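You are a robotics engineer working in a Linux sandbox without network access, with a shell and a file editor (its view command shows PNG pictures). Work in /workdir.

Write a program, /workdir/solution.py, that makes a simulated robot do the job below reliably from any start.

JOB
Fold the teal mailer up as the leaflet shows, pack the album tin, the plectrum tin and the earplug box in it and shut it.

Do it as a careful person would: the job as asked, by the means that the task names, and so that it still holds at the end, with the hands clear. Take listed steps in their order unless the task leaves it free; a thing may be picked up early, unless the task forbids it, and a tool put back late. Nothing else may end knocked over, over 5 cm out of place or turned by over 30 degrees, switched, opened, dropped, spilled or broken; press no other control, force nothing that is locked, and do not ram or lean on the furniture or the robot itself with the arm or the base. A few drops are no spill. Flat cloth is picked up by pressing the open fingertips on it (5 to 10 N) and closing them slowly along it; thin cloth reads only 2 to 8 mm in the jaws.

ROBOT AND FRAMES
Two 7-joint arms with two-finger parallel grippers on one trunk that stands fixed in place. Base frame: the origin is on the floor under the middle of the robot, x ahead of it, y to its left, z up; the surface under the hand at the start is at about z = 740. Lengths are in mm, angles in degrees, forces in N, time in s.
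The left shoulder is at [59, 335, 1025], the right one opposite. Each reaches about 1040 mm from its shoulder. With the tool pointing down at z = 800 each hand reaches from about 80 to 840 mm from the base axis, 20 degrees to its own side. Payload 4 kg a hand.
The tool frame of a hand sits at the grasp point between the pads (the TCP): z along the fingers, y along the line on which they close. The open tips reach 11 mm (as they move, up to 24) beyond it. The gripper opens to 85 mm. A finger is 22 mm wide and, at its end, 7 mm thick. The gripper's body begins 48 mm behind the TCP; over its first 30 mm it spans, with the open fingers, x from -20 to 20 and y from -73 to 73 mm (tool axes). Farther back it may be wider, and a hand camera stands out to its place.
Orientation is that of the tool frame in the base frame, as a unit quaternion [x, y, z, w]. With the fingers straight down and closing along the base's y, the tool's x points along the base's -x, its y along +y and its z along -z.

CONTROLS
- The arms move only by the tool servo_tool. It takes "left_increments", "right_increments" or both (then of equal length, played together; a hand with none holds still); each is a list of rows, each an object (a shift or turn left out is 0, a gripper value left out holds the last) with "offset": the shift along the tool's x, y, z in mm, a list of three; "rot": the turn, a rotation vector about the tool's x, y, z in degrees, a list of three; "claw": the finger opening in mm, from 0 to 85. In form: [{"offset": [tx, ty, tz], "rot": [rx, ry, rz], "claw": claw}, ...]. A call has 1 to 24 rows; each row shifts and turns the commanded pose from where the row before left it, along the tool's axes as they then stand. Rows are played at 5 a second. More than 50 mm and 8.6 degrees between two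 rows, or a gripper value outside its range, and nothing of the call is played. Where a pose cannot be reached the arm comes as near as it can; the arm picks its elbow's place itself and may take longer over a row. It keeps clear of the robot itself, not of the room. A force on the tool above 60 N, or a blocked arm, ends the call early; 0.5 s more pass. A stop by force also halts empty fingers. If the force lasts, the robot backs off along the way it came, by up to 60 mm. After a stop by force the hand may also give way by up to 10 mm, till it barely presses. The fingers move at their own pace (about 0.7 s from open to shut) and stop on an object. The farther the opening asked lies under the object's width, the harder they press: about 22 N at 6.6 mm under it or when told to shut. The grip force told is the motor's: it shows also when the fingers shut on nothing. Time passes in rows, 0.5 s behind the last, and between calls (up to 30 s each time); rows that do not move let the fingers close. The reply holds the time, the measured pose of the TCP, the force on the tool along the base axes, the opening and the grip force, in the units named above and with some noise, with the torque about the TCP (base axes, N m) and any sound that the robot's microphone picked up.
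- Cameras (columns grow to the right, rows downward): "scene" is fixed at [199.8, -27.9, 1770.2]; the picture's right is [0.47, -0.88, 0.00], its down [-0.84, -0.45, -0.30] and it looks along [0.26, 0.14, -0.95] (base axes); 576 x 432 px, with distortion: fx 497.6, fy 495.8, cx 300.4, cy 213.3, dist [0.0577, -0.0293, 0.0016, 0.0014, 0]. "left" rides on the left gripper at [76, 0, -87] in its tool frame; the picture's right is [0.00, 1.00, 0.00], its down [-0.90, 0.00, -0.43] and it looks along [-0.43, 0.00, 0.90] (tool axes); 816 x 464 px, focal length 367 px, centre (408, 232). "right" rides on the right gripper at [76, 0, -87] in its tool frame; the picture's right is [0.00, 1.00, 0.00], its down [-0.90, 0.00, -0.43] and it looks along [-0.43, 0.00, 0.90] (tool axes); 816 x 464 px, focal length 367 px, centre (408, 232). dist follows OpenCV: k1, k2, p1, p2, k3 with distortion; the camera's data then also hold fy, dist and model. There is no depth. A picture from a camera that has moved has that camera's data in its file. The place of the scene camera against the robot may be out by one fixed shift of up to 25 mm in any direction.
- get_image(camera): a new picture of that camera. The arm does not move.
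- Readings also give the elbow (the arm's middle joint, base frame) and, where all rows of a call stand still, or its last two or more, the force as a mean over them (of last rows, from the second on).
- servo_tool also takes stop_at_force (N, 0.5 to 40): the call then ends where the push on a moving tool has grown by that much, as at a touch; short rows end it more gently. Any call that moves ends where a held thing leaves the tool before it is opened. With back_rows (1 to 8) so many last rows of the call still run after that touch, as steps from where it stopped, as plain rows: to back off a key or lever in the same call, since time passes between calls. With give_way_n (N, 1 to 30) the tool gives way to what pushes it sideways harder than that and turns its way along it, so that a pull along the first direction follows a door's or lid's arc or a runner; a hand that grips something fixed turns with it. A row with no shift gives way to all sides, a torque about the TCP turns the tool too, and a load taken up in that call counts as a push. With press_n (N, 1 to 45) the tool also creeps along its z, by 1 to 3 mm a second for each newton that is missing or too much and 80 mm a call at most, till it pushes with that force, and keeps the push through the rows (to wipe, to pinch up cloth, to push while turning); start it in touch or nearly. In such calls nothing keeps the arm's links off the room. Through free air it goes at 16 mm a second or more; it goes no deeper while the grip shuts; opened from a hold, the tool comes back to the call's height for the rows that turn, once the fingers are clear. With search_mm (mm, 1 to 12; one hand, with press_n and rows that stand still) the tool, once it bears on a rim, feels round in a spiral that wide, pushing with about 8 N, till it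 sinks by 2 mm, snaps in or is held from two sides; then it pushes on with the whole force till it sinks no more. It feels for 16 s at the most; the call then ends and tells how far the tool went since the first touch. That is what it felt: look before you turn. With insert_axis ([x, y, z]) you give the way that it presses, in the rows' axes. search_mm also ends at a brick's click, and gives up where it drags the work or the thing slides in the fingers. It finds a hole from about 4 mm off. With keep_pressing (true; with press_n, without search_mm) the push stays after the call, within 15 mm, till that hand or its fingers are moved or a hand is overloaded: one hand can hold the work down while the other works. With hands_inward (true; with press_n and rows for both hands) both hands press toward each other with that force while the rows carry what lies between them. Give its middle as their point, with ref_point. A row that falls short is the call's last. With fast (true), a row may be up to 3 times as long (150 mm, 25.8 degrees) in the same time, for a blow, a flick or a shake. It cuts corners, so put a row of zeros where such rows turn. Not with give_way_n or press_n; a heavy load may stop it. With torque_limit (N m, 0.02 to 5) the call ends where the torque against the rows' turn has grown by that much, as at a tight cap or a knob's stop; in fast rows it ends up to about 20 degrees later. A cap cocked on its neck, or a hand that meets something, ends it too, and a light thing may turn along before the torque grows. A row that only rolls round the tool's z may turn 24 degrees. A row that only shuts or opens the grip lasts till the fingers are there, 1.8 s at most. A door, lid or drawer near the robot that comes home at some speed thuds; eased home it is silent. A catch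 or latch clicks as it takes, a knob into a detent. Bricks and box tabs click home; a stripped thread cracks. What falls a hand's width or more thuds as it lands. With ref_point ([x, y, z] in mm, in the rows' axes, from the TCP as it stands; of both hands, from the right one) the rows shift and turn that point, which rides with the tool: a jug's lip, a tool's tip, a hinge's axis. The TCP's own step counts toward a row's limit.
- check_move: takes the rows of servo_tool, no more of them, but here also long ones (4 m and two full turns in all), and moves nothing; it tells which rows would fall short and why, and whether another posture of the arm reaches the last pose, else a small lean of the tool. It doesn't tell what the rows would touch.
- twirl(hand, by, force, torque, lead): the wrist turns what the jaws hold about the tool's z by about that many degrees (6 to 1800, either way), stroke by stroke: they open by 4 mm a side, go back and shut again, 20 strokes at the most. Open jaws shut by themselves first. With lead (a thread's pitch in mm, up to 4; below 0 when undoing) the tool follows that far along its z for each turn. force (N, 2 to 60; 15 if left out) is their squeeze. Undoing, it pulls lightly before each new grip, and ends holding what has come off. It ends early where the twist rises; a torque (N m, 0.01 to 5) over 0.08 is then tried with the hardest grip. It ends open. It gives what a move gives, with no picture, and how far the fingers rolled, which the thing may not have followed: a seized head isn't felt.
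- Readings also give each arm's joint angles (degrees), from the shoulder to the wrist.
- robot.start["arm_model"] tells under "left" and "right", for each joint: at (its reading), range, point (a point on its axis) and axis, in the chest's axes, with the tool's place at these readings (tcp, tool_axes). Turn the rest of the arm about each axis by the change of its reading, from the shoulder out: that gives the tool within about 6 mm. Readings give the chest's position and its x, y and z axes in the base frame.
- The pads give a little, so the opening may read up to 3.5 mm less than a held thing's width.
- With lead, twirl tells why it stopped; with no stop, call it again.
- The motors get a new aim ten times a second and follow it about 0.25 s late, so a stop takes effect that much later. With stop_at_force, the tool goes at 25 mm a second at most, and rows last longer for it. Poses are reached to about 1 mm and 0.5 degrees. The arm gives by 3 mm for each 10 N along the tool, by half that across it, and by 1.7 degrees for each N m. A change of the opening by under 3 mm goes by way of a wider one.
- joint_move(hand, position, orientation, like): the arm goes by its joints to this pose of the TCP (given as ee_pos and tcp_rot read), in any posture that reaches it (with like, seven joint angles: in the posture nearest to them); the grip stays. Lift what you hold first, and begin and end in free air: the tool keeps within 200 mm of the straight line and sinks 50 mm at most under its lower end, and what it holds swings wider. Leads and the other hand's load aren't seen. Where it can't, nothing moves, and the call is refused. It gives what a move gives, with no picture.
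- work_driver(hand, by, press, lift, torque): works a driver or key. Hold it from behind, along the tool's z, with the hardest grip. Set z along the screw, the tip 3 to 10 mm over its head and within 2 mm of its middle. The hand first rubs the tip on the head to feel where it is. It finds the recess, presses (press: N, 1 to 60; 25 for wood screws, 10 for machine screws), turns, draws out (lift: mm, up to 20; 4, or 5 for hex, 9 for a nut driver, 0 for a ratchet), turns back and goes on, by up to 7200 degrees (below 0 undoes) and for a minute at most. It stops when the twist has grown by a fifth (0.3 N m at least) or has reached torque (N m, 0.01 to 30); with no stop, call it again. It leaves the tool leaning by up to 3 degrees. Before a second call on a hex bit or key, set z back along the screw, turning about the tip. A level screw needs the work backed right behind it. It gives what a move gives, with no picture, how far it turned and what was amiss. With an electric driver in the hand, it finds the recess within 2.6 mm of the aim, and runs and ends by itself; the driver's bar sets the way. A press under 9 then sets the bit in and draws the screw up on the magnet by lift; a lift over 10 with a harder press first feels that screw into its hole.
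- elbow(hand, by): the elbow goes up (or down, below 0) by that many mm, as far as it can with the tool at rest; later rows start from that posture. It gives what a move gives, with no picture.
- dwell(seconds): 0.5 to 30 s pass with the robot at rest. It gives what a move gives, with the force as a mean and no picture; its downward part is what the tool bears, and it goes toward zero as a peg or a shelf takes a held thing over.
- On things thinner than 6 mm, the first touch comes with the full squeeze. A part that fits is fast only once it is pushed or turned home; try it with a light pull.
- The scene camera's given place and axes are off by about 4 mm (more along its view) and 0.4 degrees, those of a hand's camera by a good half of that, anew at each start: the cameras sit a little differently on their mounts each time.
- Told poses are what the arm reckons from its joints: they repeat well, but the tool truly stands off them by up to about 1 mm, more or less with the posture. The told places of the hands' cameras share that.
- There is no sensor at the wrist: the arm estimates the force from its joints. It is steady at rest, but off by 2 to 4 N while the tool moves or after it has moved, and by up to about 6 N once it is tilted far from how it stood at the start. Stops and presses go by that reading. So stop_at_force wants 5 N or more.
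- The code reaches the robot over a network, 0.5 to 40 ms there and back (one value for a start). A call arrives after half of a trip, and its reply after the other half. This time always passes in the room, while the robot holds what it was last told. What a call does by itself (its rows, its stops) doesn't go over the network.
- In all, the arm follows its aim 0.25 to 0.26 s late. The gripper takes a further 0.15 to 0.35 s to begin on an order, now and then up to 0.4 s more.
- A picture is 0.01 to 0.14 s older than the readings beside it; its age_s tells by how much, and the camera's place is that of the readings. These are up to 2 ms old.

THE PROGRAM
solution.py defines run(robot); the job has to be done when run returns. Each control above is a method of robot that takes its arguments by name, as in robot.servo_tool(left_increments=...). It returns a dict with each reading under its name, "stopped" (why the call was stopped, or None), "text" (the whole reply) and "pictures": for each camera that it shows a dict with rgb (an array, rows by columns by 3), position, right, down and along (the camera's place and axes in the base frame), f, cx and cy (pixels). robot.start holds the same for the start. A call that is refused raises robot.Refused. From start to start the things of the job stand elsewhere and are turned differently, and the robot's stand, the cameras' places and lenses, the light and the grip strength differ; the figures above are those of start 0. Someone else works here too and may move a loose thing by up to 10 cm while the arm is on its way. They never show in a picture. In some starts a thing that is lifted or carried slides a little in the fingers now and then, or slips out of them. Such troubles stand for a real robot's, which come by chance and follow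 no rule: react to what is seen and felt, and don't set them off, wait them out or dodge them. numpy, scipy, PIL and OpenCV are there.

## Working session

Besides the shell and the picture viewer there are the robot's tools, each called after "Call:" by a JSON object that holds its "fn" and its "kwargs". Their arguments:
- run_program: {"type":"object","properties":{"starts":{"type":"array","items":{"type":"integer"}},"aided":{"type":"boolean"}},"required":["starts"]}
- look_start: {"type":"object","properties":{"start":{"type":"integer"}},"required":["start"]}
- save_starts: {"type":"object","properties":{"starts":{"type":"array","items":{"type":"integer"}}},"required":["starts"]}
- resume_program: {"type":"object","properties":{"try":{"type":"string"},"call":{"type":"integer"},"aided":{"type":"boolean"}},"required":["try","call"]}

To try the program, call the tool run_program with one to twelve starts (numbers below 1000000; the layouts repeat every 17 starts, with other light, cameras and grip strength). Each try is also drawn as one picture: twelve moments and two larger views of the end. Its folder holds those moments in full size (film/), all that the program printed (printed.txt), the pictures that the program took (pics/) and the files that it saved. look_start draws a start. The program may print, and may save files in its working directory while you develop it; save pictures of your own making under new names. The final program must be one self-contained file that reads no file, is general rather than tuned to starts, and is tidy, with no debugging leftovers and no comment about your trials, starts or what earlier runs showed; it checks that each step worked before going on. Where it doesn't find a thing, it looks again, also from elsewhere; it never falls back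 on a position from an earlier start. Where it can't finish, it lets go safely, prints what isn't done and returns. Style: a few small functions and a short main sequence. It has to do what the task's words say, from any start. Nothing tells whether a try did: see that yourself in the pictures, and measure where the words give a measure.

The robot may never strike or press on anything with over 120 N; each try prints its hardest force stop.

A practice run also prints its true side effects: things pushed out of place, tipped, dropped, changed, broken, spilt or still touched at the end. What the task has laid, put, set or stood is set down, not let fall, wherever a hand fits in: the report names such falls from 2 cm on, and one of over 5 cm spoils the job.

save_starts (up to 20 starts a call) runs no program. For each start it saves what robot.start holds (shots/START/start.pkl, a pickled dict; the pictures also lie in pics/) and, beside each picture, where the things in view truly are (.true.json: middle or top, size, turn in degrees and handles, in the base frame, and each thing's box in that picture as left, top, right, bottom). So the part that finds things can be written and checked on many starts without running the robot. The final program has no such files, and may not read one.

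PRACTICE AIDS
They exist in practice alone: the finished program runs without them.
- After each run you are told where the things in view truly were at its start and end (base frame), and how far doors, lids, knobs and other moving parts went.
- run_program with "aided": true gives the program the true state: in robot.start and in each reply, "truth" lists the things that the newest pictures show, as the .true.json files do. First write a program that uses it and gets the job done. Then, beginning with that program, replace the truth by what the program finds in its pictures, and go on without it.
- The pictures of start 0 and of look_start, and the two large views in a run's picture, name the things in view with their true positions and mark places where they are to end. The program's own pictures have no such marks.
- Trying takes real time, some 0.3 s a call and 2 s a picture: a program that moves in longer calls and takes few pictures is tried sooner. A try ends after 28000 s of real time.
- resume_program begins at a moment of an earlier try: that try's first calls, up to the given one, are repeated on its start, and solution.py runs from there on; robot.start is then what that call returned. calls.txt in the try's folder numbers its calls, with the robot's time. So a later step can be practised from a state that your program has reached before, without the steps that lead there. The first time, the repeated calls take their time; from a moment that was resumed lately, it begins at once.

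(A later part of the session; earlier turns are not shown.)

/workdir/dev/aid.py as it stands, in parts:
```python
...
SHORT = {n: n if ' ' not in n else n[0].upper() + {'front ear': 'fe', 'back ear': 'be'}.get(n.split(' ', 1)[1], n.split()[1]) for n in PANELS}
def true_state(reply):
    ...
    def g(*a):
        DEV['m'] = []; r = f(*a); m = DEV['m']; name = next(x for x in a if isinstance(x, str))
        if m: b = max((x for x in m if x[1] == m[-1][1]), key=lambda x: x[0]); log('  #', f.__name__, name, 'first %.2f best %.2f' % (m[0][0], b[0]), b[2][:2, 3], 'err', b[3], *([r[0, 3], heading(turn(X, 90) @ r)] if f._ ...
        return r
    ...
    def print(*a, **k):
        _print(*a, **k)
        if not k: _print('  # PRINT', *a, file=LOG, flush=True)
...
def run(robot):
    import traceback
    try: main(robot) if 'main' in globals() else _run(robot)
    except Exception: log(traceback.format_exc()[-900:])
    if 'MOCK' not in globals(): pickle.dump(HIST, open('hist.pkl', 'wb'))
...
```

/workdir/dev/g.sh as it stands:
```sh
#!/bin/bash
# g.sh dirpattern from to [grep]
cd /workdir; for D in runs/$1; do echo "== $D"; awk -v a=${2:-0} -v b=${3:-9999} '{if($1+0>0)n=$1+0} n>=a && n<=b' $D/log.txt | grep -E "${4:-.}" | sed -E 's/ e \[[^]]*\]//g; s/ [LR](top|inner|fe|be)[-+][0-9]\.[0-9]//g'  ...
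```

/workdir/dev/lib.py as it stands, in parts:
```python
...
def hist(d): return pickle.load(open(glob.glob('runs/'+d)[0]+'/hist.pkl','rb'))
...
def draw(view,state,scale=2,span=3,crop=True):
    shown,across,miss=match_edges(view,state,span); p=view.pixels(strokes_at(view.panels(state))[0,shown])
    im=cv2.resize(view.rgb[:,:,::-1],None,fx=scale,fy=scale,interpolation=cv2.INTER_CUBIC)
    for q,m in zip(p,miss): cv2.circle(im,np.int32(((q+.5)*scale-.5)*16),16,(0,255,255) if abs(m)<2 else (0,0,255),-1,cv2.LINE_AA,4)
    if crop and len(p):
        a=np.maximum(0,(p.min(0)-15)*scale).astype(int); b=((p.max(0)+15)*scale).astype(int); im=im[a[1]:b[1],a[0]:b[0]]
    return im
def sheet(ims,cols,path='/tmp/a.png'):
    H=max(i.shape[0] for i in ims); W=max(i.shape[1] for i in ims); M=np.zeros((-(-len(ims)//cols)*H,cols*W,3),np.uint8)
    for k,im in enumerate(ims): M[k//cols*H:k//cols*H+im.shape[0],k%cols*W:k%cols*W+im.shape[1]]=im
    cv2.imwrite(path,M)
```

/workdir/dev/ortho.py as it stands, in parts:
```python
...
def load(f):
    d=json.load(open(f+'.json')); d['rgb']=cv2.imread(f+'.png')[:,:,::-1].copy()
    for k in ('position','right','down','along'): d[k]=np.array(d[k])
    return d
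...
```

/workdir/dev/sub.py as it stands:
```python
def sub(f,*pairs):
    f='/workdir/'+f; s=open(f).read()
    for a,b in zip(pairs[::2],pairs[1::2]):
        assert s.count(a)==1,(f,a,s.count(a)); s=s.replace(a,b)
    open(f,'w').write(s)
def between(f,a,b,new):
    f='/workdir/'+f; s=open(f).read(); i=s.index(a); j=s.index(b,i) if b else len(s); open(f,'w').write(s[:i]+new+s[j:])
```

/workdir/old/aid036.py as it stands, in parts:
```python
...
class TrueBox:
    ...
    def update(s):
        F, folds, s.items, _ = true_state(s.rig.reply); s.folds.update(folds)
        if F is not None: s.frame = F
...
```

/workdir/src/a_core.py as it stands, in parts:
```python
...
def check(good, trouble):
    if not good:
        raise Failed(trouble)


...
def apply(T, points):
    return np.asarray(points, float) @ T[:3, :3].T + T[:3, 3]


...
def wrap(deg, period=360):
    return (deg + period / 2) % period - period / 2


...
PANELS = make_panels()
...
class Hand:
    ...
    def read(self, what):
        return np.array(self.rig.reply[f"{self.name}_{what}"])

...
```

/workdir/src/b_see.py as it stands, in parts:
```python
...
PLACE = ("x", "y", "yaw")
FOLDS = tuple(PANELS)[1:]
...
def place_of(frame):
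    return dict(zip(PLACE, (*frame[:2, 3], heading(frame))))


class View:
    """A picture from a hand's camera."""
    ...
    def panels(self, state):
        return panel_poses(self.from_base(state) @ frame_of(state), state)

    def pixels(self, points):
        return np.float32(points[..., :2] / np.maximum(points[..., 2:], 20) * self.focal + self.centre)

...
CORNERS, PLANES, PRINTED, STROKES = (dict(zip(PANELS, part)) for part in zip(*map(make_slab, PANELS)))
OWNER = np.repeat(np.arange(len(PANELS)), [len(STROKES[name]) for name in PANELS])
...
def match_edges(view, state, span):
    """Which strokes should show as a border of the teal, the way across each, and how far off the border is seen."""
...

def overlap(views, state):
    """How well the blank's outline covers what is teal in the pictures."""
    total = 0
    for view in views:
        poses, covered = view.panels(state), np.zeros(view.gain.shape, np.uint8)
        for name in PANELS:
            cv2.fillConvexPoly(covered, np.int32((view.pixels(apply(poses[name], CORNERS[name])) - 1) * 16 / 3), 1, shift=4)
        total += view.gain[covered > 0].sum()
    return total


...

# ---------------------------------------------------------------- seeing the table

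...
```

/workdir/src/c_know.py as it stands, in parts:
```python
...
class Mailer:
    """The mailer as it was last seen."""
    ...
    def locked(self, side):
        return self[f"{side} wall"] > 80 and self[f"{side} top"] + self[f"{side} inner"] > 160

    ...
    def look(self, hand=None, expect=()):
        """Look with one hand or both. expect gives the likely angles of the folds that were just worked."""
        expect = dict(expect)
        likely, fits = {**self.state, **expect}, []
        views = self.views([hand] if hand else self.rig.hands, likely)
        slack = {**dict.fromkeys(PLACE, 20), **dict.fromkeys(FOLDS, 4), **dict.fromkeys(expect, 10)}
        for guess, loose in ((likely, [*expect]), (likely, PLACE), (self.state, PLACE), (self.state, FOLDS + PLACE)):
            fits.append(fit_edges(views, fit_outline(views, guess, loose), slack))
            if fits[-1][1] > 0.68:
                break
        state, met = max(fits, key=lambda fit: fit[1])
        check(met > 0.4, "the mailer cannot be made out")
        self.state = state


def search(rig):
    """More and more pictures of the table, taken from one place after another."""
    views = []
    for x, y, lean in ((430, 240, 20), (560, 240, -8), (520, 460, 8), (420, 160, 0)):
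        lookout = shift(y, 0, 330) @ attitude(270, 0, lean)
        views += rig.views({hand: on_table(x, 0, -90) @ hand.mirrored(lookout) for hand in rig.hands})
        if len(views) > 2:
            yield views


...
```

```bash
cd /workdir && cat > /tmp/q.py <<'E'
exec(open('/workdir/dev/lib.py').read())
for d,ns in (('037_start14',(162,163,164,165,186,187,239,240)),('037_start5',(214,215)),('037_start11',(197,198))):
    H={h['n']:h for h in hist(d)}
    for n in ns:
        r=H[n]['reply']; print(d,n,r['clock'],H[n]['where'][0],r['left_gripper_width'],r['left_grip_force'],r['right_gripper_width'],r['right_grip_force'],r['stopped'])
E
python3 /tmp/q.py | cut -c1-220; dev/g.sh 037_start9 95 200 'fold_ear|set_up|raise_side|roll|hold|met|PRINT' | cut -c1-170
```

```text
037_start14 162 382.6 pick 50.0 28.7 82.8 0.0 None
037_start14 163 383.9 pick 50.0 29.7 82.8 0.1 None
037_start14 164 386.6 pack 43.2 0.0 82.8 0.0 stopped in row 11 (left hand): the held thing left the tool; the commanded pose is now the measured one
037_start14 165 388.7 pack 43.2 0.0 82.8 0.1 None
037_start14 186 427.7 pick 50.0 29.4 82.8 0.1 None
037_start14 187 430.9 pack 43.6 0.0 82.8 0.0 stopped in row 13 (left hand): the held thing left the tool; the commanded pose is now the measured one
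037_start14 239 523.6 pick 36.0 32.8 82.8 0.0 None
037_start14 240 526.2 pack 29.2 0.1 82.8 0.1 stopped in row 11 (left hand): the held thing left the tool; the commanded pose is now the measured one
037_start5 214 475.8 pick 36.0 23.6 85.3 0.0 None
037_start5 215 479.7 pack 29.2 0.1 85.3 0.0 stopped in row 17 (left hand): the held thing left the tool; the commanded pose is now the measured one
037_start11 197 449.2 pick 85.3 0.1 41.1 28.2 None
037_start11 198 451.6 pack 85.3 0.1 35.6 0.0 stopped in row 10 (right hand): the held thing left the tool; the commanded pose is now the measured one
== runs/037_start9
  # met 0.76 place [479.4 5.3 -90.1] front:88 Lfe:-13 Rfe:68 back:80 err [0.4 0.3 -0.1] Rfe+80.6
106 239s hold_back L [-60.4 61.7 45.7] w 2.6 F [-1.3 1.5 1.9] Lbe=-1
107 240s hold_back L [-60.5 55.4 46.5] w 2.6 F [-2.3 1.0 19.2] back=88
  # met 0.74 place [480.1 4.6 -89.9] front:87 back:87 err [-0.1 -0.6 -0.3] Rfe+80.6 Lbe-10.4 Lwall-3.4
109 245s fold_ear R [52.5 -27.0 16.1] w 0.0 F [3.3 2.7 2.0] Rfe=146 front=83
111 251s fold_ear R [163.4 -16.1 45.5] w 0.0 F [-0.2 2.5 0.1] Rfe=83
  # met 0.65 0.65 0.64 0.64 place [479.2 4.4 -90.1] Rfe:87 front:82 back:88 err [-0.2 -0.6 -0.2] Lwing+3.0 Lbe-11.1
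114 260s fold_ear R [51.8 27.4 15.4] w 0.0 F [2.7 -1.0 1.8] Rbe=149
115 264s fold_ear Rbe=148
116 266s fold_ear R [163.8 15.5 45.9] w 0.0 F [-0.5 0.9 0.3] Rbe=85
  # met 0.66 0.66 0.63 0.66 place [479.4 4.4 -90.0] Rbe:85 front:82 back:88 err [-0.0 -0.6 -0.1] Lbe-11.3
119 272s set_upright R [64.7 -65.3 45.5] w 0.0 F [2.3 -2.2 2.8] BOX [481.6 3.8 -88.8 1.0] front=93
121 275s set_upright R [165.0 -87.1 45.3] w 0.0 F [0.2 2.5 0.2] BOX [480.0 4.7 -89.7 0.0]
  # met 0.77 place [479.8 4.8 -90.0] front:87 back:89 err [0.1 -0.1 -0.2] Lbe-11.6 back+1.0
127 288s raise_side R [39.0 -0.2 67.0] w 54.5 F [-1.2 1.5 4.1] Rinner=9 Rtop=96 Rwall=88 Rfe=89 Rbe=89 front=86
129 293s raise_side R [234.9 -1.5 173.6] w 62.4 F [-2.4 0.5 -0.7] Rinner=1 Rbe=85
  # met 0.79 place [479.4 5.1 -90.1] Rwall:47 Rtop:54 front:86 back:89 err [-0.4 -0.5 -0.3] Rwall-41.5 Rtop-42.0 Lbe-11.4
132 299s roll_side R [204.6 -11.6 56.0] w 50.5 F [0.4 0.5 0.6] Rtop=52 Rwall=47
133 301s roll_side R [74.8 -10.9 66.7] w 50.5 F [3.2 0.5 1.8] Rtop=60 Rwall=86 Rbe=89
134 305s roll_side R [68.6 -10.6 12.5] w 34.3 F [-1.2 1.9 3.4] Rinner=60 Rwall=90 Rtop=98
135 307s roll_side R [80.0 -11.8 14.9] w 9.2 F [-5.5 1.1 -2.0] BOX [480.0 4.8 -89.6 0.0] Rinner=110 Rtop=70
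136 308s roll_side R [81.1 -12.0 15.2] w 15.2 F [-2.2 0.5 0.3] Rinner=101 Rtop=78
137 310s roll_side R [80.2 -11.8 33.1] w 9.6 F [-3.4 0.0 -0.9]
138 311s roll_side R [80.0 -11.8 32.8] w 9.6 F [0.8 -6.2 22.1]
139 312s roll_side R [80.6 -12.5 32.9] w 15.2 F [-2.4 0.4 -0.3] !heard: click, click
140 314s roll_side R [80.2 -11.5 33.4] w 9.6 F [-3.5 0.5 0.5] Rtop=80
141 315s roll_side R [79.9 -11.5 33.1] w 9.6 F [0.3 -4.8 23.7]
  # met 0.79 place [480.4 4.5 -89.4] Rwall:89 Rtop:68 Rinner:85 front:86 back:89 err [0.4 0.5 -0.2] Rtop-12.2 Rinner-14.1 Lwall-3.1
  # PRINT Could not fold the right side: the right wall's tabs are not in their slots.
  # met 0.73 place [480.7 4.2 -89.4] front:86 back:89 err [0.7 0.2 -0.1] Rtop-13.1 Rinner-14.8 Lwall-3.6
158 353s hold_back L [-60.3 55.3 45.4] w 3.3 F [-1.2 0.9 1.2] Lbe=-0
159 355s hold_back L [-60.2 55.4 44.8] w 2.6 F [-4.4 0.8 19.1]
  # met 0.73 place [480.9 4.9 -89.6] front:85 back:90 err [-0.4 0.5 -0.2] lid-3.3 Rtop-12.9 Rinner-14.7 Lwall-3.9 back+1.4
161 358s roll_side R [201.7 -11.4 55.9] w 50.2 F [2.2 1.5 0.7]
162 360s roll_side R [72.3 -10.9 65.8] w 50.2 F [3.6 -0.4 0.0]
163 363s roll_side R [68.2 -9.0 13.3] w 34.0 F [3.0 0.6 4.8]
164 366s roll_side R [80.0 -10.2 14.2] w 9.2 F [0.1 1.0 -0.4] Rtop=82
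165 367s roll_side R [80.2 -11.7 14.5] w 15.2 F [-0.2 1.3 0.3] Rinner=97
166 369s roll_side R [79.9 -10.7 33.3] w 9.6 F [-0.7 -1.1 -0.7]
167 370s roll_side R [79.8 -10.6 31.8] w 9.6 F [4.6 -7.8 24.4]
168 371s roll_side R [79.5 -12.3 32.4] w 15.2 F [-2.6 0.4 0.2]
169 373s roll_side R [80.0 -11.1 33.5] w 9.6 F [0.4 0.4 1.6]
170 375s roll_side R [80.0 -10.7 33.0] w 9.6 F [3.8 -5.6 24.8]
171 376s roll_side R [78.9 -11.2 33.9] w 15.2 F [-1.8 0.6 0.9]
172 377s roll_side R [79.9 -9.3 33.8] w 9.6 F [-0.3 0.2 2.2]
173 379s roll_side R [79.7 -9.5 33.6] w 9.6 F [3.8 -4.5 23.9]
  # met 0.72 place [481.4 4.0 -89.7] Rwall:90 Rtop:42 Rinner:104 front:86 back:89 err [0.9 0.3 -0.1] Rtop-42.0 Lwall-3.9
  # PRINT Could not fold the right side: the right wall's tabs are not in their slots.
  # met 0.71 place [481.5 4.0 -89.6] front:86 back:89 err [1.1 0.3 -0.0] Rtop-41.8 Lwall-3.9 back+1.1
190 417s hold_back L [-61.2 55.1 45.6] w 2.6 F [-1.5 1.5 2.8] Lbe=-0 lid=-19
191 418s hold_back L [-61.1 55.5 45.5] w 3.3 F [-4.9 -1.3 20.4] BOX [481.6 3.9 -89.6 1.0]
  # met 0.71 place [482.0 5.1 -89.7] front:85 back:90 err [0.4 1.2 -0.1] Rtop-40.3 Rinner+11.2 Lwall-4.2
193 421s roll_side R [201.5 -10.0 56.7] w 50.5 F [1.4 0.9 2.5]
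194 423s roll_side R [72.2 -10.6 66.4] w 50.5 F [2.5 2.1 1.5]
195 427s roll_side R [68.0 -8.4 14.5] w 34.6 F [3.4 0.5 6.1] Rinner=95 Rtop=84
196 430s roll_side R [80.2 -9.1 14.9] w 9.6 F [1.0 1.5 1.0]
197 431s roll_side R [79.6 -10.6 15.3] w 15.2 F [-1.4 1.8 0.6]
198 433s roll_side R [79.9 -10.9 33.6] w 9.6 F [-0.1 -0.7 0.1]
199 434s roll_side R [79.9 -11.0 31.7] w 9.6 F [4.9 -8.7 21.6]
200 435s roll_side R [79.3 -12.9 32.3] w 15.2 F [-1.2 0.6 0.2]
```

```bash
cd /workdir && ls runs/037_start9/pics | head -8; ls runs/037_start9/pics | wc -l; cat runs/037_start9/pics/$(ls runs/037_start9/pics | grep -v true | grep json | sed -n 5p); cat >> dev/lib.py <<'E'
def run_data(d):
    """hist entries of a run; get_image entries get 'file'; every entry gets the true state so far"""
    H=hist(d); files=sorted(f for f in glob.glob(glob.glob('runs/'+d)[0]+'/pics/*.png') if '/000_' not in f); shots=[h for h in H if h['control']=='get_image']
    files=files[len(files)-len(shots):]
    for h,f in zip(shots,files): assert h['camera'] in f; h['file']=f
    t={}; it={}
    for h in H:
        F,folds,items,_=true_state(h['reply']); t={**t,**folds,**(place_of(F) if F is not None else {})}; it={**it,**items}; h['true']=t; h['items']=it
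    return H
def load_view(h):
    p=json.load(open(h['file'][:-4]+'.json')); p['rgb']=cv2.imread(h['file'])[:,:,::-1].copy(); v=View(h['camera'],p); v.rgb=p['rgb']; return v
E
cat > /tmp/q.py <<'E'
exec(open('/workdir/dev/lib.py').read())
ims=[]
for d in ('037_start9','037_start11','037_start16'):
    H=run_data(d); L=[h for h in H if 'file' in h and h['where'][0]=='seen_inside'][:3]+[h for h in H if 'file' in h and h['where'][0]=='seen_grip'][1:2]
    ims+=[load_view(h).rgb[:400,208:608,::-1] for h in L]
sheet(ims,4)
E
python3 /tmp/q.py
```

```text
000_left.json
000_left.png
000_right.json
000_right.png
000_scene.json
000_scene.png
005_left.json
005_left.png
226
{"position": [388.2, -239.2, 1177.5], "right": [0.0003, 1.0, -0.0066], "down": [0.9956, 0.0004, 0.0936], "along": [0.0936, -0.0065, -0.9956], "f": 366.7, "cx": 408.0, "cy": 232.0, "age_s": 0.034}
```

View /tmp/a.png

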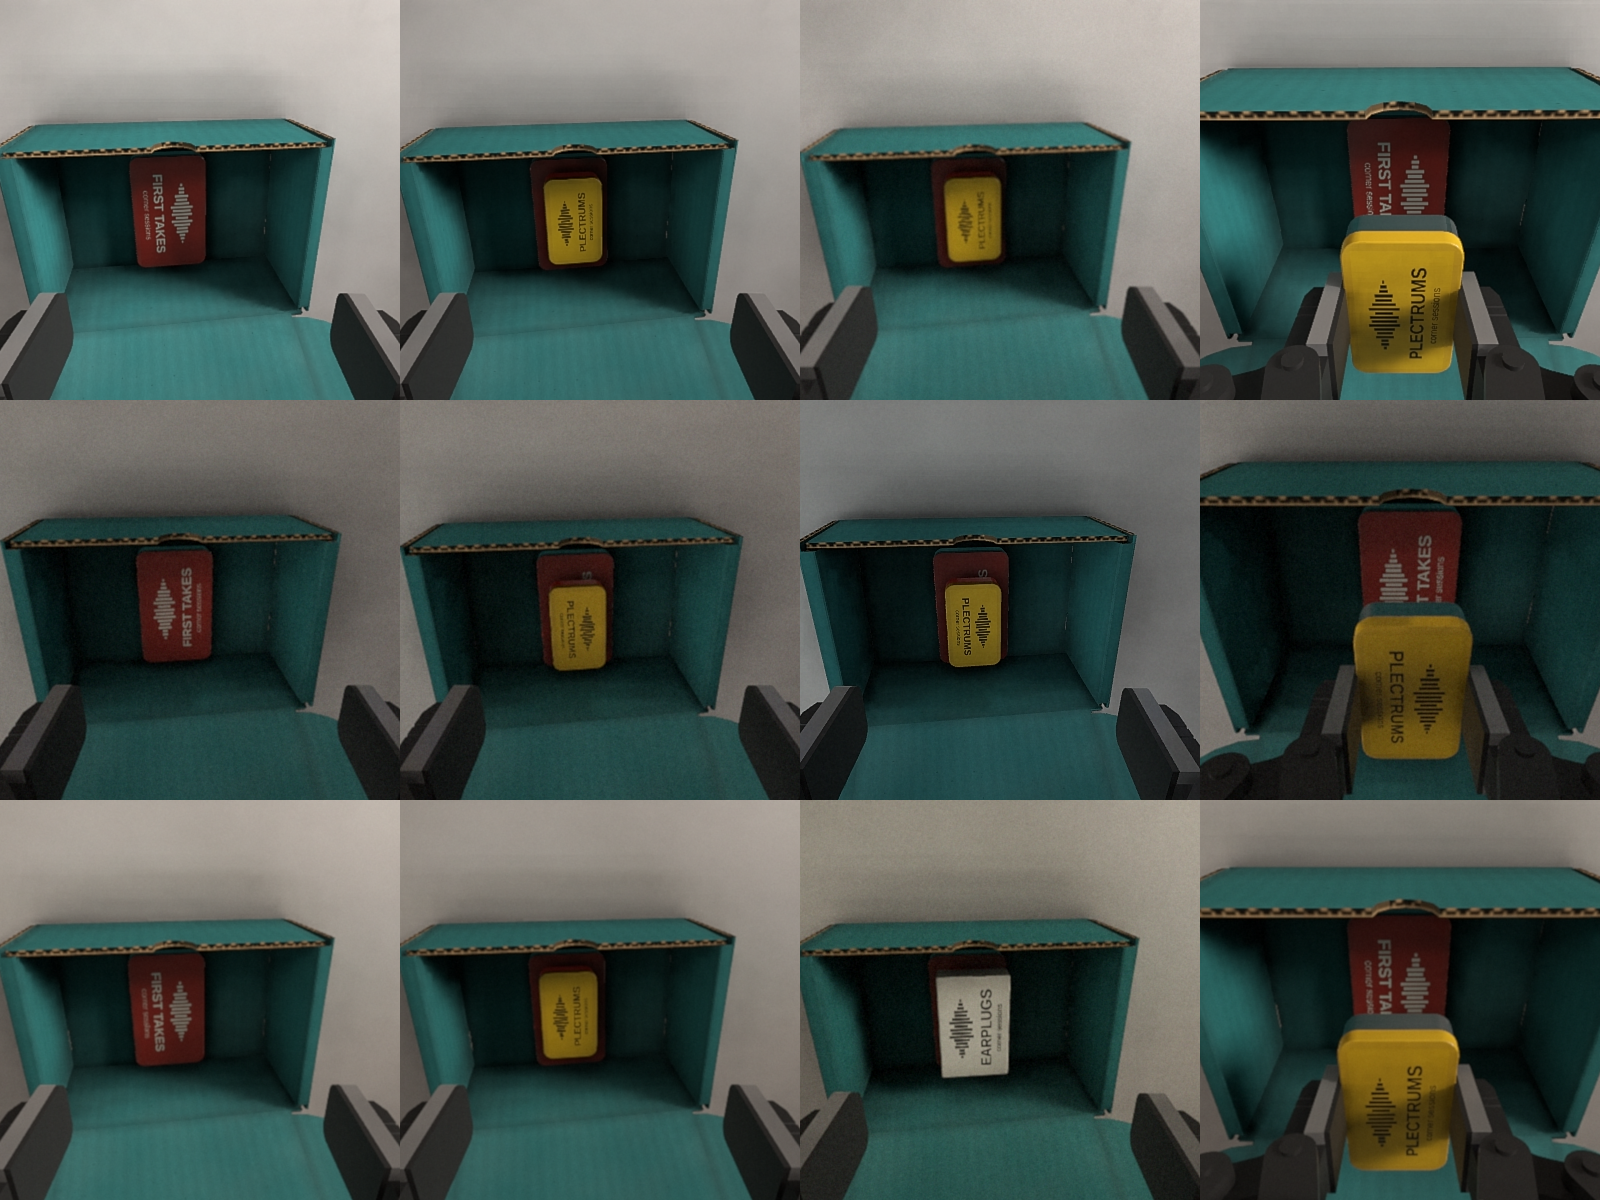

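```bash
cd /workdir && (dev/g.sh 037_start11 229 244; dev/g.sh 037_start14 333 350;  dev/g.sh 037_start9 376 390; dev/g.sh '037_start[59]' 0 999 'pin_ridge';  dev/g.sh '037_start1[46]' 0 999 'pin_ridge' ) | sed -E 's/ (alb|ple|ear) \[[^]]*\]//g' | cut -c1-170
```

```text
== runs/037_start11
231 535s pin_ridge L [-73.6 -7.1 82.6] w 51.2 F [-1.2 -3.1 22.1] Ltop=84 Linner=96 lid=-13
  # met 0.86 place [484.8 79.4 -86.9] front:90 back:92 err [1.7 0.4 0.0] back+1.3 flap-4.2
233 540s shut_lid R [152.1 2.9 271.4] w 66.0 F [-0.8 -1.6 0.6] Ltop=92 Linner=89
234 543s shut_lid R [2.7 94.8 212.8] w 66.0 F [0.8 -0.7 0.6]
235 550s shut_lid R [-0.3 64.2 126.6] w 46.3 F [-0.4 0.5 3.3] BOX [427.0 102.9 -116.0 0.0] flap=172 Ltop=95 lid=1 Linner=85 back=86 !stopped in r
236 552s shut_lid R [3.6 46.2 165.7] w 84.0 F [-0.1 -0.0 1.0] BOX [438.0 93.9 -108.9 0.0] flap=93 lid=-8
237 556s shut_lid R [135.6 104.4 267.1] w 76.4 F [0.0 -0.9 0.1]
238 559s lift_off L [-68.9 0.2 152.1] w 85.3 F [1.0 -1.8 2.8] BOX [444.3 97.2 -111.2 0.0]
  # met 0.11 0.26 0.73 place [446.1 96.5 -111.6] lid:-9 flap:61 front:90 back:86 err [1.9 -0.7 -0.4] Ltop-15.7 Linner+10.6 flap-31.4
  # PRINT Could not shut the lid: the lid does not stay shut.
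  # met 0.74 place [445.6 96.5 -111.6] front:90 back:86 err [1.6 -0.6 -0.5] Ltop-15.6 Linner+10.7 flap-28.8
== runs/037_start14
334 744s pin_ridge L [-74.9 -6.5 83.6] w 50.8 F [-3.8 2.1 17.0] BOX [492.8 86.6 -86.3 0.0] Ltop=82 Lwing=99
  # met 0.74 place [495.4 85.4 -86.3] front:115 back:90 err [2.6 -1.2 -0.0] Rfe+33.1 front+24.9
336 750s shut_lid R [150.5 2.3 272.9] w 66.4 F [-0.4 2.3 0.1]
337 752s shut_lid R [0.6 66.1 207.9] w 66.4 F [0.1 1.5 0.7]
338 760s shut_lid R [-1.1 -12.7 102.3] w 47.6 F [0.1 2.3 3.0] flap=115 Ltop=87 lid=55 Lwing=125 Linner=92 !stopped in row 24 (right hand): the force on the tool changed b
339 761s shut_lid R [-2.2 -16.2 137.1] w 76.0 F [0.1 1.2 -0.9] BOX [493.1 85.0 -87.0 0.0] flap=83 Lwing=98 lid=40
340 765s shut_lid R [149.7 4.0 264.2] w 76.0 F [-1.4 1.2 0.4] Lwing=95 lid=28 flap=68 back=88
341 767s lift_off L [-85.7 -8.1 157.9] w 85.2 F [-3.4 2.8 -0.8] Lwing=93
  # met 0.57 0.66 0.29 0.39 place [495.4 84.6 -87.1] lid:91 flap:91 front:114 back:89 err [2.1 -0.4 -0.1] Rfe+33.1 front+24.0 Rwall-3.1 Lwing+5.6 lid+63.4 flap+22.6
  # PRINT The mailer is folded, packed and shut.
== runs/037_start9
377 801s pin_ridge L [-75.1 -6.7 83.1] w 50.5 F [-2.7 -0.8 19.7] BOX [488.3 2.6 -89.8 0.0] Lwing=98
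  # met 0.77 place [488.3 2.2 -90.2] front:90 back:91 err [-0.0 -0.3 -0.4] back+1.1
379 807s shut_lid R [149.6 -0.7 273.2] w 66.0 F [-3.0 1.5 0.5]
380 809s shut_lid R [-0.6 65.9 212.4] w 66.0 F [-1.2 -0.3 0.6]
381 817s shut_lid R [-1.5 -14.8 102.6] w 42.9 F [-1.3 1.6 6.5] flap=119 lid=54 Lwing=131 !stopped in row 24 (right hand): the force on the tool changed by as much as was 
382 819s shut_lid R [-3.0 -21.4 136.3] w 75.9 F [-0.6 0.3 1.5] BOX [490.3 0.9 -90.4 0.0] flap=89 Lwing=96 lid=37
383 824s shut_lid R [147.1 -1.4 262.5] w 75.9 F [-2.4 1.2 1.8] lid=27 flap=66
384 825s lift_off L [-86.3 -9.9 158.2] w 85.1 F [-1.2 -0.7 -0.7]
  # met 0.65 0.56 0.13 0.55 place [491.2 -0.3 -91.5] lid:25 flap:68 front:91 back:91 err [0.8 -1.4 -1.1] back+1.4
  # PRINT Could not shut the lid: the lid does not stay shut.
  # met 0.61 0.61 0.61 0.61 place [491.3 -0.8 -91.3] front:91 back:91 err [0.9 -1.8 -1.0] back+1.5
== runs/037_start5
290 638s pin_ridge L [-73.6 -5.8 82.9] w 50.0 F [-2.2 0.9 16.4] Lwing=100 lid=-11
309 690s pin_ridge L [-71.7 -7.7 82.8] w 50.0 F [-2.2 3.3 14.8] Ltop=88 Lwing=103 Linner=92
336 754s pin_ridge L [-76.8 -7.9 82.3] w 50.0 F [-2.7 0.9 14.3] BOX [469.7 105.7 -97.9 0.0]
360 808s pin_ridge L [-78.9 -6.1 80.8] w 50.0 F [-2.4 0.6 14.4] BOX [466.7 100.0 -98.6 0.0]
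== runs/037_start9
377 801s pin_ridge L [-75.1 -6.7 83.1] w 50.5 F [-2.7 -0.8 19.7] BOX [488.3 2.6 -89.8 0.0] Lwing=98
399 850s pin_ridge L [-78.3 -7.3 81.2] w 50.5 F [-0.3 -0.6 13.8] BOX [490.9 -4.1 -91.1 0.0]
== runs/037_start14
315 691s pin_ridge L [-74.7 -6.0 83.1] w 50.4 F [-3.1 0.9 17.0] BOX [492.7 88.7 -86.1 0.0] Lwing=97
334 744s pin_ridge L [-74.9 -6.5 83.6] w 50.8 F [-3.8 2.1 17.0] BOX [492.8 86.6 -86.3 0.0] Ltop=82 Lwing=99
== runs/037_start16
242 544s pin_ridge L [-72.9 -5.7 83.8] w 51.3 F [-0.1 1.1 16.0] Lwing=101
265 593s pin_ridge L [-78.6 -8.4 81.7] w 64.4 F [0.4 -0.9 8.9] BOX [531.0 -3.0 -91.1 0.0]
```

```bash
cd /workdir && cat > dev/ev.py <<'E'
"""ev.py runs... : replay all looks of a run with the present perception; print errors"""
exec(open('/workdir/dev/lib.py').read())
class FakeRig: hands=(0,1)
METS=[]; _fe=fit_edges
def fit_edges(*a):
    r=_fe(*a); METS.append('%.2f'%r[1]); return r
def looks(H):
    for i,h in enumerate(H):
        if 'look' in h and 'file' in h:
            n=h['look'][1]; yield i,h,[load_view(g) for g in H[i-n+1:i+1]]
if __name__=='__main__':
  for d in sys.argv[1:]:
    H=run_data(d); box=Mailer(FakeRig); first=True; E=[]; M=[]; t0=time.time()
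    for i,h,views in looks(H):
        if first: box.state.update(H[i-1]['state']); first=False
        box.views=lambda *a: views; METS.clear()
        try: box.look(None,h['look'][0])
        except Failed as e: print('FAILED',e)
        ts=[g['true'] for g in H[i:i+3]]
        err={k:min((wrap(box[k]-t[k]) for t in (ts if k in FOLDS else ts[:1])),key=abs) for k in ts[0]}
        bad=['%s:%.0f%+.0f'%(SHORT[k],box[k],e) for k,e in err.items() if k in FOLDS and abs(e)>(2.5 if k in('front','back') and box[k]>20 else 7) and not (k=='left back ear' and abs(e)<20)]
        E.append([err.get(k,0) for k in (*PLACE,'front','back')]); M.append(max(map(float,METS)))
        if bad or M[-1]<.6: print(' ',h['n'],h['where'][1],*METS,*bad)
    print(d,'mean',np.median(E,0).round(1),'sd',np.std(E,0).round(1),'met %.2f'%np.median(M),'%.1fs'%((time.time()-t0)/len(E)),flush=True)
E
python3 dev/ev.py 037_start1 037_start5 037_start9 > /tmp/o1 & python3 dev/ev.py 037_start11 037_start14 037_start16 > /tmp/o2; wait; cat /tmp/o1 /tmp/o2 | cut -c1-150 | awk '!/Rtop:[0-9]+-[0-9]+( Rinner:[0-9]+[-+][0-9]+)?$/'
```

```text
  57 raise_back 0.56 0.56 0.56 0.51 back:45+7 lid:-1-8
  81 raise_front 0.79 Rfe:70+81 front:77-10 Lfe:69+80
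  92 take_stock 0.77 Rfe:70+81 front:78-9 Lfe:69+80
  101 raise_front 0.89 Rfe:68+88
  104 fold_side 0.79 Rfe:68-77
  233 prepare_lid 0.85 Rtop:73-10 Rinner:89-8 flap:57-47
  265 shut_lid 0.84 Rtop:74-10 Linner:93+8 Ltop:77-18
  276 take_stock 0.84 Rtop:74-10 Linner:93+7 Ltop:76-18
  278 shut_lid 0.83 Rtop:74-10 Ltop:76-19
  289 shut_lid 0.76 Rtop:74-10 lid:84-9 Ltop:76-18 flap:101+14
037_start1 mean [ 1.7 -0.2  0.1  0.2  0.8] sd [0.3 0.4 0.1 2.6 1.2] met 0.85 0.3s
  77 raise_back 0.56 0.56 0.54 0.47 back:45+5 lid:-1-7
  101 raise_front 0.79 Lfe:68+78 Rfe:68+78
  104 fold_side 0.69 Lfe:68+78 Rfe:68-76
  109 fold_side 0.70 Lfe:68+78
  114 fold_side 0.71 Lfe:68+78
  119 set_upright 0.73 Lfe:68+79 front:77-10
  124 set_upright 0.72 Lfe:68+79 front:77-11
  132 fold_side 0.68 Lfe:68+79 front:77-8
  150 fold_side 0.75 Lfe:68+79 front:80-5
  152 fold_side 0.78 Lfe:69-77 front:80-5
  157 fold_side 0.79 front:80-5
  162 fold_side 0.81 front:80-5
  167 set_upright 0.83 front:80-11
  172 set_upright 0.82 front:80-11
  180 fold_side 0.82 front:81-10
  192 fold_side 0.74 front:81-10
  208 pack 0.74 front:81-10
  231 take_stock 0.73 front:81-10
  247 pack 0.74 front:81-10
  263 pack 0.74 front:81-10
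  265 prepare_lid 0.81 front:80-10
  271 prepare_lid 0.81 front:80-10 flap:57-49
  279 prepare_lid 0.80 front:81-9
  308 take_stock 0.75 flap:46-21
  310 shut_lid 0.84 flap:48-19
  324 shut_lid 0.75 Linner:98+12 Ltop:83-12 front:101+10
  335 take_stock 0.71 Linner:97+12 Ltop:83-12 front:104+13
  337 shut_lid 0.78 Linner:97+12 Ltop:83-12 front:104+13
  348 shut_lid 0.78 Linner:97+13 Ltop:83-12 front:104+13
  359 take_stock 0.80 Linner:97+12 Ltop:83-12 front:102+11
  361 shut_lid 0.81 Linner:97+12 Ltop:83-12 front:101+10
  372 shut_lid 0.84 Linner:97+12 Ltop:83-11 front:101+11
037_start5 mean [ 1.4 -0.6 -0.1 -0.3  0.1] sd [0.6 1.  0.2 7.5 1. ] met 0.78 0.3s
  81 raise_back 0.52 0.52 0.51 0.32 back:44+3
  105 raise_front 0.76 Rfe:68+81
  108 fold_side 0.74 Rfe:68-77
  189 take_stock 0.71 Rtop:42-42 Rinner:105+10 Rbe:82-8
  192 fold_side 0.71 Rtop:43-40 Rinner:107+11 Rbe:82-7
  210 fold_side 0.75 Rtop:68-17 Rinner:85-9 Rbe:82-8
  221 take_stock 0.73 Rtop:67-18 Rinner:84-10 Rbe:82-8
  224 fold_side 0.73 Rtop:67-18 Rinner:84-10 Rbe:82-8
  242 fold_side 0.77 Rbe:82-8
  244 fold_side 0.85 Rbe:82-8
  249 fold_side 0.87 Rtop:79-7 Rbe:82-8
  254 fold_side 0.87 Rtop:79-8 Rbe:82-8
  259 set_upright 0.87 Rtop:79-8 Rbe:82-8
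  267 fold_side 0.85 Rtop:79-8 Rbe:82-8
  279 fold_side 0.72 Rtop:79-9 Rbe:82-8
  295 pack 0.70 Rtop:79-9 Rbe:81-8
  311 pack 0.70 Rtop:78-9 Rbe:82-7
  334 take_stock 0.68 Rtop:78-9 Rbe:82-7
  350 pack 0.70 Rtop:78-9 Rbe:82-8
  352 prepare_lid 0.81 Rtop:78-9 Rbe:82-8
  358 prepare_lid 0.74 flap:49-55 Rtop:78-9 Rbe:82-8
  366 prepare_lid 0.64 0.66 0.56 0.62 flap:47-10 Rtop:78-9 Rbe:81-8
  368 prepare_lid 0.71 flap:48-9 Rtop:78-9 Rbe:82-7
037_start9 mean [ 0.4 -0.1 -0.1  0.3  0.6] sd [0.6 1.  0.3 0.6 0.9] met 0.73 0.5s
  81 raise_front 0.88 Rfe:68+81
  84 fold_side 0.77 Rfe:68-76
  212 prepare_lid 0.80 flap:58-48
  241 shut_lid 0.11 0.26 0.73 Ltop:79-16 Linner:96+11 flap:61-31
  252 take_stock 0.74 Ltop:79-16 Linner:96+11 flap:64-29
  254 shut_lid 0.87 Ltop:79-16 Linner:96+11 flap:64-28
  265 shut_lid 0.52 0.21 0.56 0.42 Ltop:79-15 Linner:96+11 back:94+8 lid:-17-21 flap:71-22
  276 take_stock 0.64 0.64 0.64 0.85 Ltop:81-13 Linner:98+13 back:88+3
  278 shut_lid 0.82 Ltop:81-13 Linner:98+13
  288 shut_lid 0.85 Ltop:81-13 Linner:98+13
  299 take_stock 0.83 Ltop:81-13 Linner:98+13
  301 shut_lid 0.77 Ltop:81-13 Linner:98+13
  313 shut_lid 0.83 Ltop:81-13 Linner:98+13
037_start11 mean [ 1.5  0.2 -0.1  0.1  0.5] sd [0.4 0.6 0.2 1.1 1.5] met 0.83 0.4s
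  47 raise_back 0.54 0.54 0.53 0.34 back:43+4 lid:-1-7
  115 fold_side 0.67 0.65 0.52 0.54 back:91+3
  132 set_upright 0.79 front:82-9
  137 set_upright 0.81 front:82-9
  145 fold_side 0.78 front:82-9
  157 fold_side 0.75 front:79-12
  180 take_stock 0.65 0.65 0.65 0.63 front:80-11
  203 take_stock 0.77 front:79-12
  233 pack 0.69 front:81-10
  256 take_stock 0.74 front:81-10
  272 pack 0.65 0.65 0.65 0.64 front:80-11
  288 pack 0.71 front:81-10
  290 prepare_lid 0.84 front:82-9
  296 prepare_lid 0.76 front:81-9 flap:50-55
  304 prepare_lid 0.59 0.59 0.48 0.56 front:81-10
  306 prepare_lid 0.71 front:77-13
  314 prepare_lid 0.66 0.65 0.55 0.60 front:80-11
  316 shut_lid 0.78 front:77-13
  333 take_stock 0.55 0.56 0.56 0.66 Rfe:123+33 front:116+26
  335 shut_lid 0.74 Rfe:123+33 front:115+25
  344 shut_lid 0.57 0.66 0.29 0.39 Rfe:123+33 front:114+24 lid:91+63 flap:91+23
037_start14 mean [ 1.6 -0.6  0.  -0.2  0.4] sd [ 1.1  1.1  0.2 10.1  1.3] met 0.75 0.6s
  58 raise_back 0.51 0.51 0.47 0.32 back:46+8 lid:-6-13
  82 raise_front 0.81 Rfe:68+80
  85 fold_side 0.75 Rfe:68-77
  100 set_upright 0.67 0.67 0.67 0.66 front:77-10
  105 set_upright 0.69 front:77-10
  113 fold_side 0.66 0.65 0.46 0.47 front:78-8
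  125 fold_side 0.74 Lfe:-2+10 front:79-7
  127 fold_side 0.80 Lfe:-2+10 front:79-7
  132 fold_side 0.80 front:79-7
  137 fold_side 0.80 front:79-7
  142 set_upright 0.76 front:80-12
  147 set_upright 0.77 front:80-12
  155 fold_side 0.74 front:79-12
  167 fold_side 0.75 front:79-12
  183 pack 0.81 front:79-12
  199 pack 0.80 front:79-12
  215 pack 0.75 front:79-12
  217 prepare_lid 0.79 front:79-12
  223 prepare_lid 0.79 front:79-12 flap:57-48
  231 prepare_lid 0.79 front:79-12
  233 prepare_lid 0.77 front:80-11
  241 prepare_lid 0.83 front:78-12
  243 shut_lid 0.81 front:78-13
  253 shut_lid 0.75 front:79-12 Linner:98+13 Ltop:83-11 Lwing:101+7
  264 take_stock 0.75 front:79-12 Linner:98+12 Ltop:83-10
  266 shut_lid 0.75 front:79-12 Linner:98+12 Ltop:83-10
  277 shut_lid 0.59 0.59 0.45 0.78 lid:104+10 flap:106+21 Linner:98+12 Ltop:83-10
037_start16 mean [  0.8  -1.5  -0.1 -10.4   0.3] sd [0.8 0.6 0.2 5.7 1.5] met 0.77 0.4s
```

```bash
cd /workdir && cat > dev/show.py <<'E'
"""show.py run:n[:t] ... : picture of a call with the estimated (or true) edges"""
exec(open('/workdir/dev/lib.py').read())
ims=[]
for a in sys.argv[1:]:
    d,n,*t=a.split(':'); H={h['n']:h for h in run_data(d)}; h=H[int(n)]; s=dict(h.get('state') or H[int(n)-1]['state'])
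    if t: s.update({k:v for k,v in H[int(n)+int(t[0])]['true'].items() if k in FOLDS})
    ims.append(draw(load_view(h),s,1.6))
sheet(ims,3)
E
python3 dev/show.py 037_start1:80:0 037_start1:81:0 037_start9:358:8 037_start16:58:0 037_start14:343 037_start14:344
```

```text
(no output)
```

View /tmp/a.png

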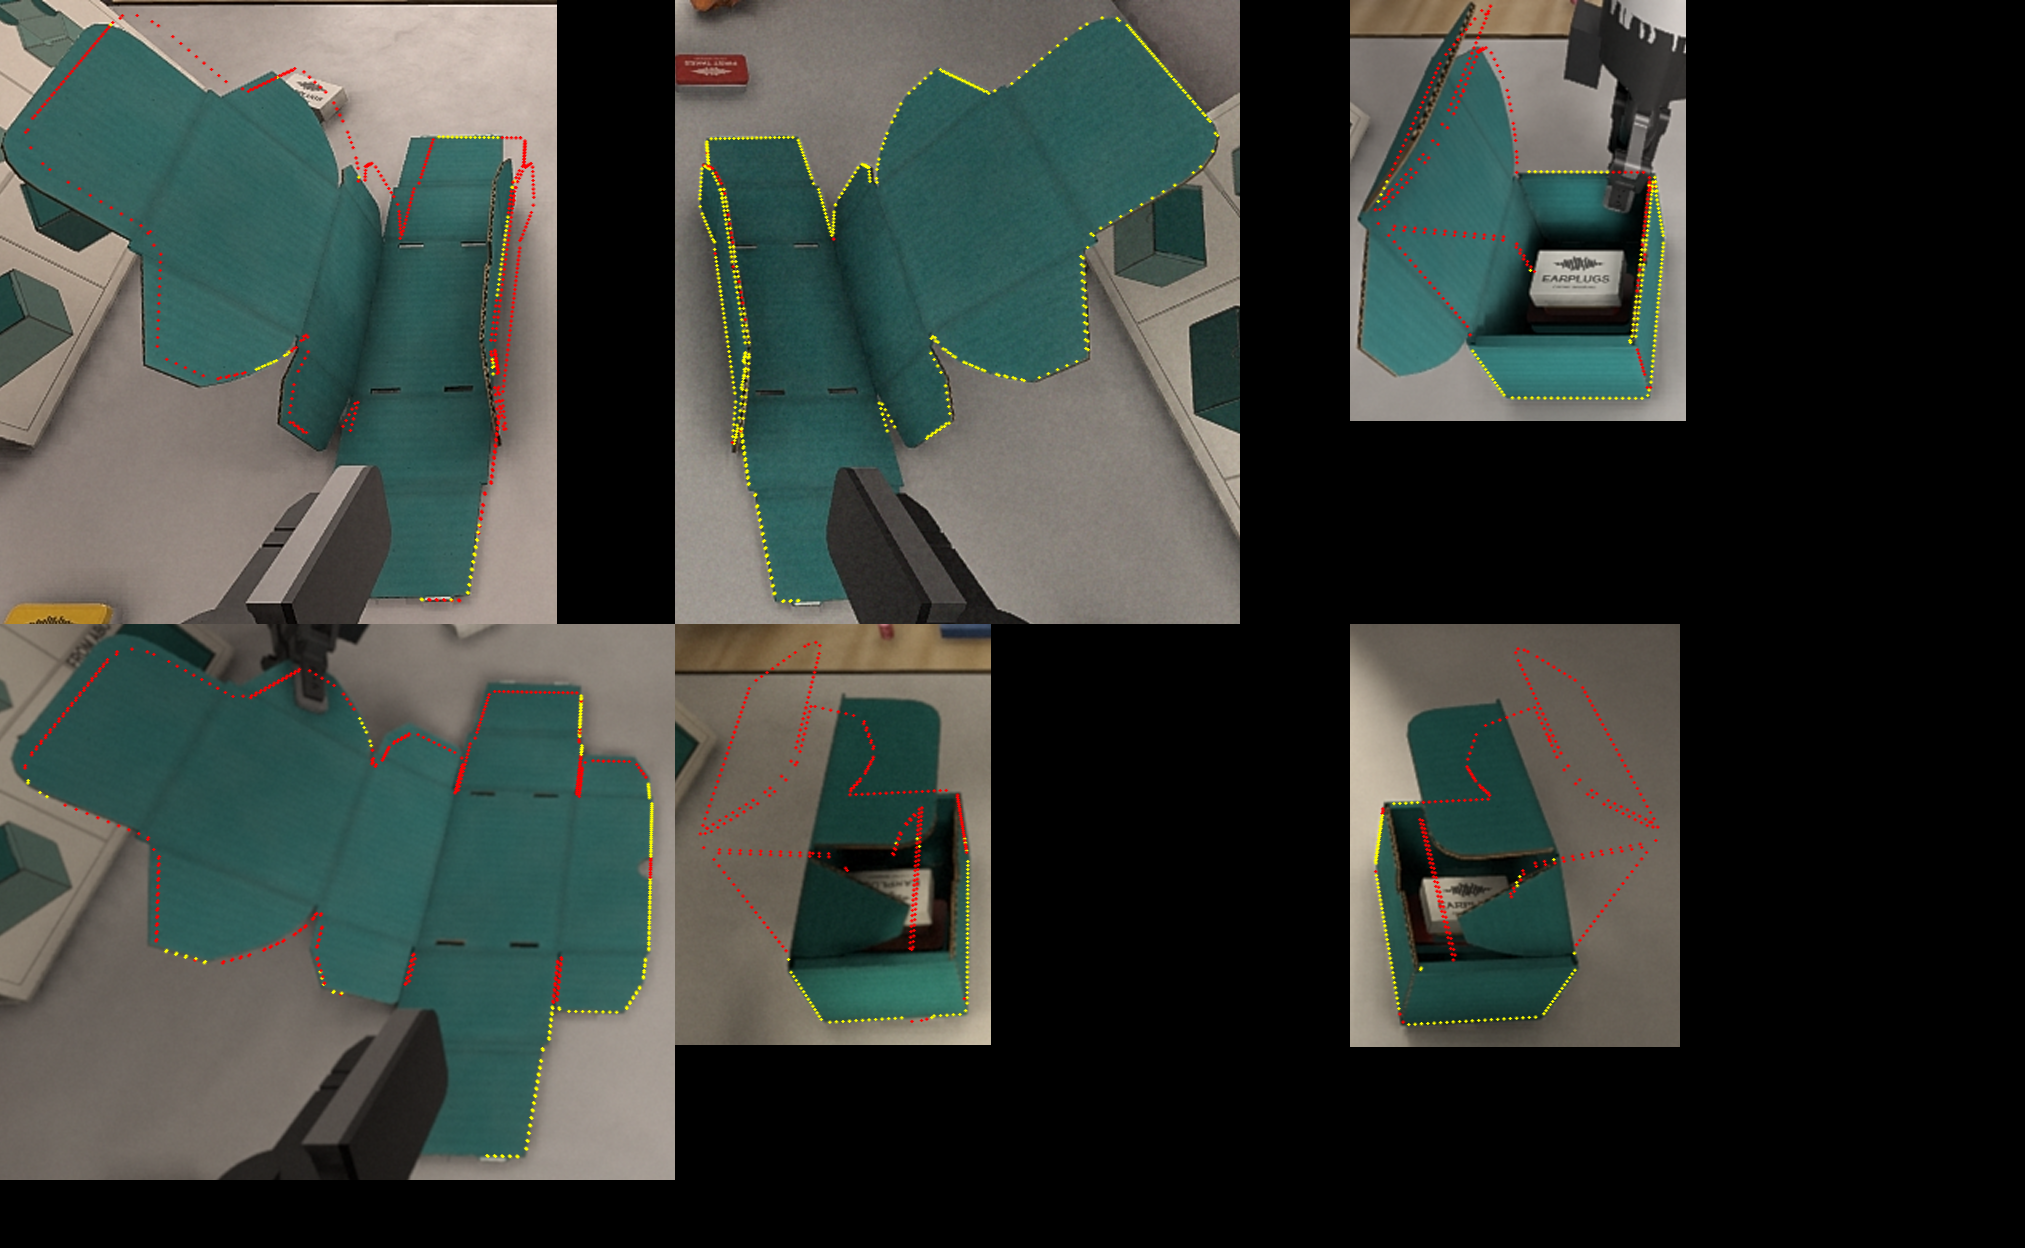

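```bash
cd /workdir && python3 - <<'E'
exec(open('dev/sub.py').read())
between('src/b_see.py','def overlap(','# ---------------------------------------------------------------- seeing the table','''def merit(views, state):
    """How well the blank's outline covers what is teal in the pictures, and its edges meet the borders of that."""
    total = 0
    for view in views:
        poses, covered = view.panels(state), np.zeros(view.gain.shape, np.uint8)
        for name in PANELS:
            cv2.fillConvexPoly(covered, np.int32((view.pixels(apply(poses[name], CORNERS[name])) - 1) * 16 / 3), 1, shift=4)
        total += view.gain[covered > 0].sum() / 4 + np.interp(abs(match_edges(view, state, 5)[2]), (1, 5), (1, -0.2)).sum()
    return total


def climb(views, state, keys, steps):
    """A rough fit that gets over large errors in some of the state's values."""
    best = merit(views, state)
    for step, key, way in itertools.product(steps, keys, (1, -1)):
        trial = {**state, key: state[key] + way * step}
        if (key in PLACE or -45 < trial[key] < 115) and (score := merit(views, trial)) > best + 3:
            best, state = score, trial
    return state


''')
between('src/c_know.py','        expect = dict(expect)\n        likely, fits','def search','''        expect = dict(expect)
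        likely = {**self.state, **expect}
        views = self.views([hand] if hand else self.rig.hands, likely)
        free = [fold for fold in FOLDS if " " not in fold or "wing" in fold or not self.locked(fold.split()[0])]
        slack = {**dict.fromkeys(PLACE, 20), **dict.fromkeys(free, 4), **dict.fromkeys(expect, 10)}
        restless = dict.fromkeys([*expect, "front", "lid", "flap"])
        fits = [fit_edges(views, likely, slack)]
        fits.append(fit_edges(views, climb(views, fits[0][0], restless, (64, 32, 16, 11, 7)), slack))
        for guess in (likely, self.state):
            if fits[-1][1] < 0.7:
                guess = climb(views, climb(views, guess, PLACE, (40, 20, 20, 10, 10, 5)), [*PLACE, *free], (40, 20, 10, 5))
                fits.append(fit_edges(views, guess, slack))
        state, met = max(fits, key=lambda fit: merit(views, fit[0]))
        check(met > 0.4, "the mailer cannot be made out")
        self.state = state


''')
sub('src/c_know.py','return self[f"{side} wall"] > 80 and self[f"{side} top"] + self[f"{side} inner"] > 160','return self[f"{side} wall"] > 83')
sub('dev/ev.py',"and not (k=='left back ear' and abs(e)<20)]","and not (k=='left back ear' and abs(e)<20) and not (k[-3:] in('top','ner') and abs(e)<22) and not (k=='flap' and 100<box[k]-e<110 and 52<box[k]<62)]")
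E
cat > /tmp/q.py <<'E'
exec(open('/workdir/dev/lib.py').read())
H={h['n']:h for h in run_data('037_start1')}; v=[load_view(H[81])]; s=H[81]['state']
import cProfile,pstats
cProfile.run('for i in range(50): merit(v,s)','/tmp/prof'); pstats.Stats('/tmp/prof').sort_stats('tottime').print_stats(6); print(len(OWNER))
E
python3 /tmp/q.py | tail -16 | cut -c1-120
```

```text
         93603 function calls in 0.725 seconds

   Ordered by: internal time
   List reduced from 100 to 6 due to restriction <6>

   ncalls  tottime  percall  cumtime  percall filename:lineno(function)
     5300    0.299    0.000    0.299    0.000 {method 'reduce' of 'numpy.ufunc' objects}
     1000    0.125    0.000    0.125    0.000 src/b_see.py:42(pixels)
      100    0.112    0.001    0.426    0.004 src/b_see.py:71(cast)
       50    0.053    0.001    0.690    0.014 src/b_see.py:84(match_edges)
      150    0.045    0.000    0.045    0.000 {remap}
     1700    0.013    0.000    0.013    0.000 src/a_core.py:46(apply)


2126
```

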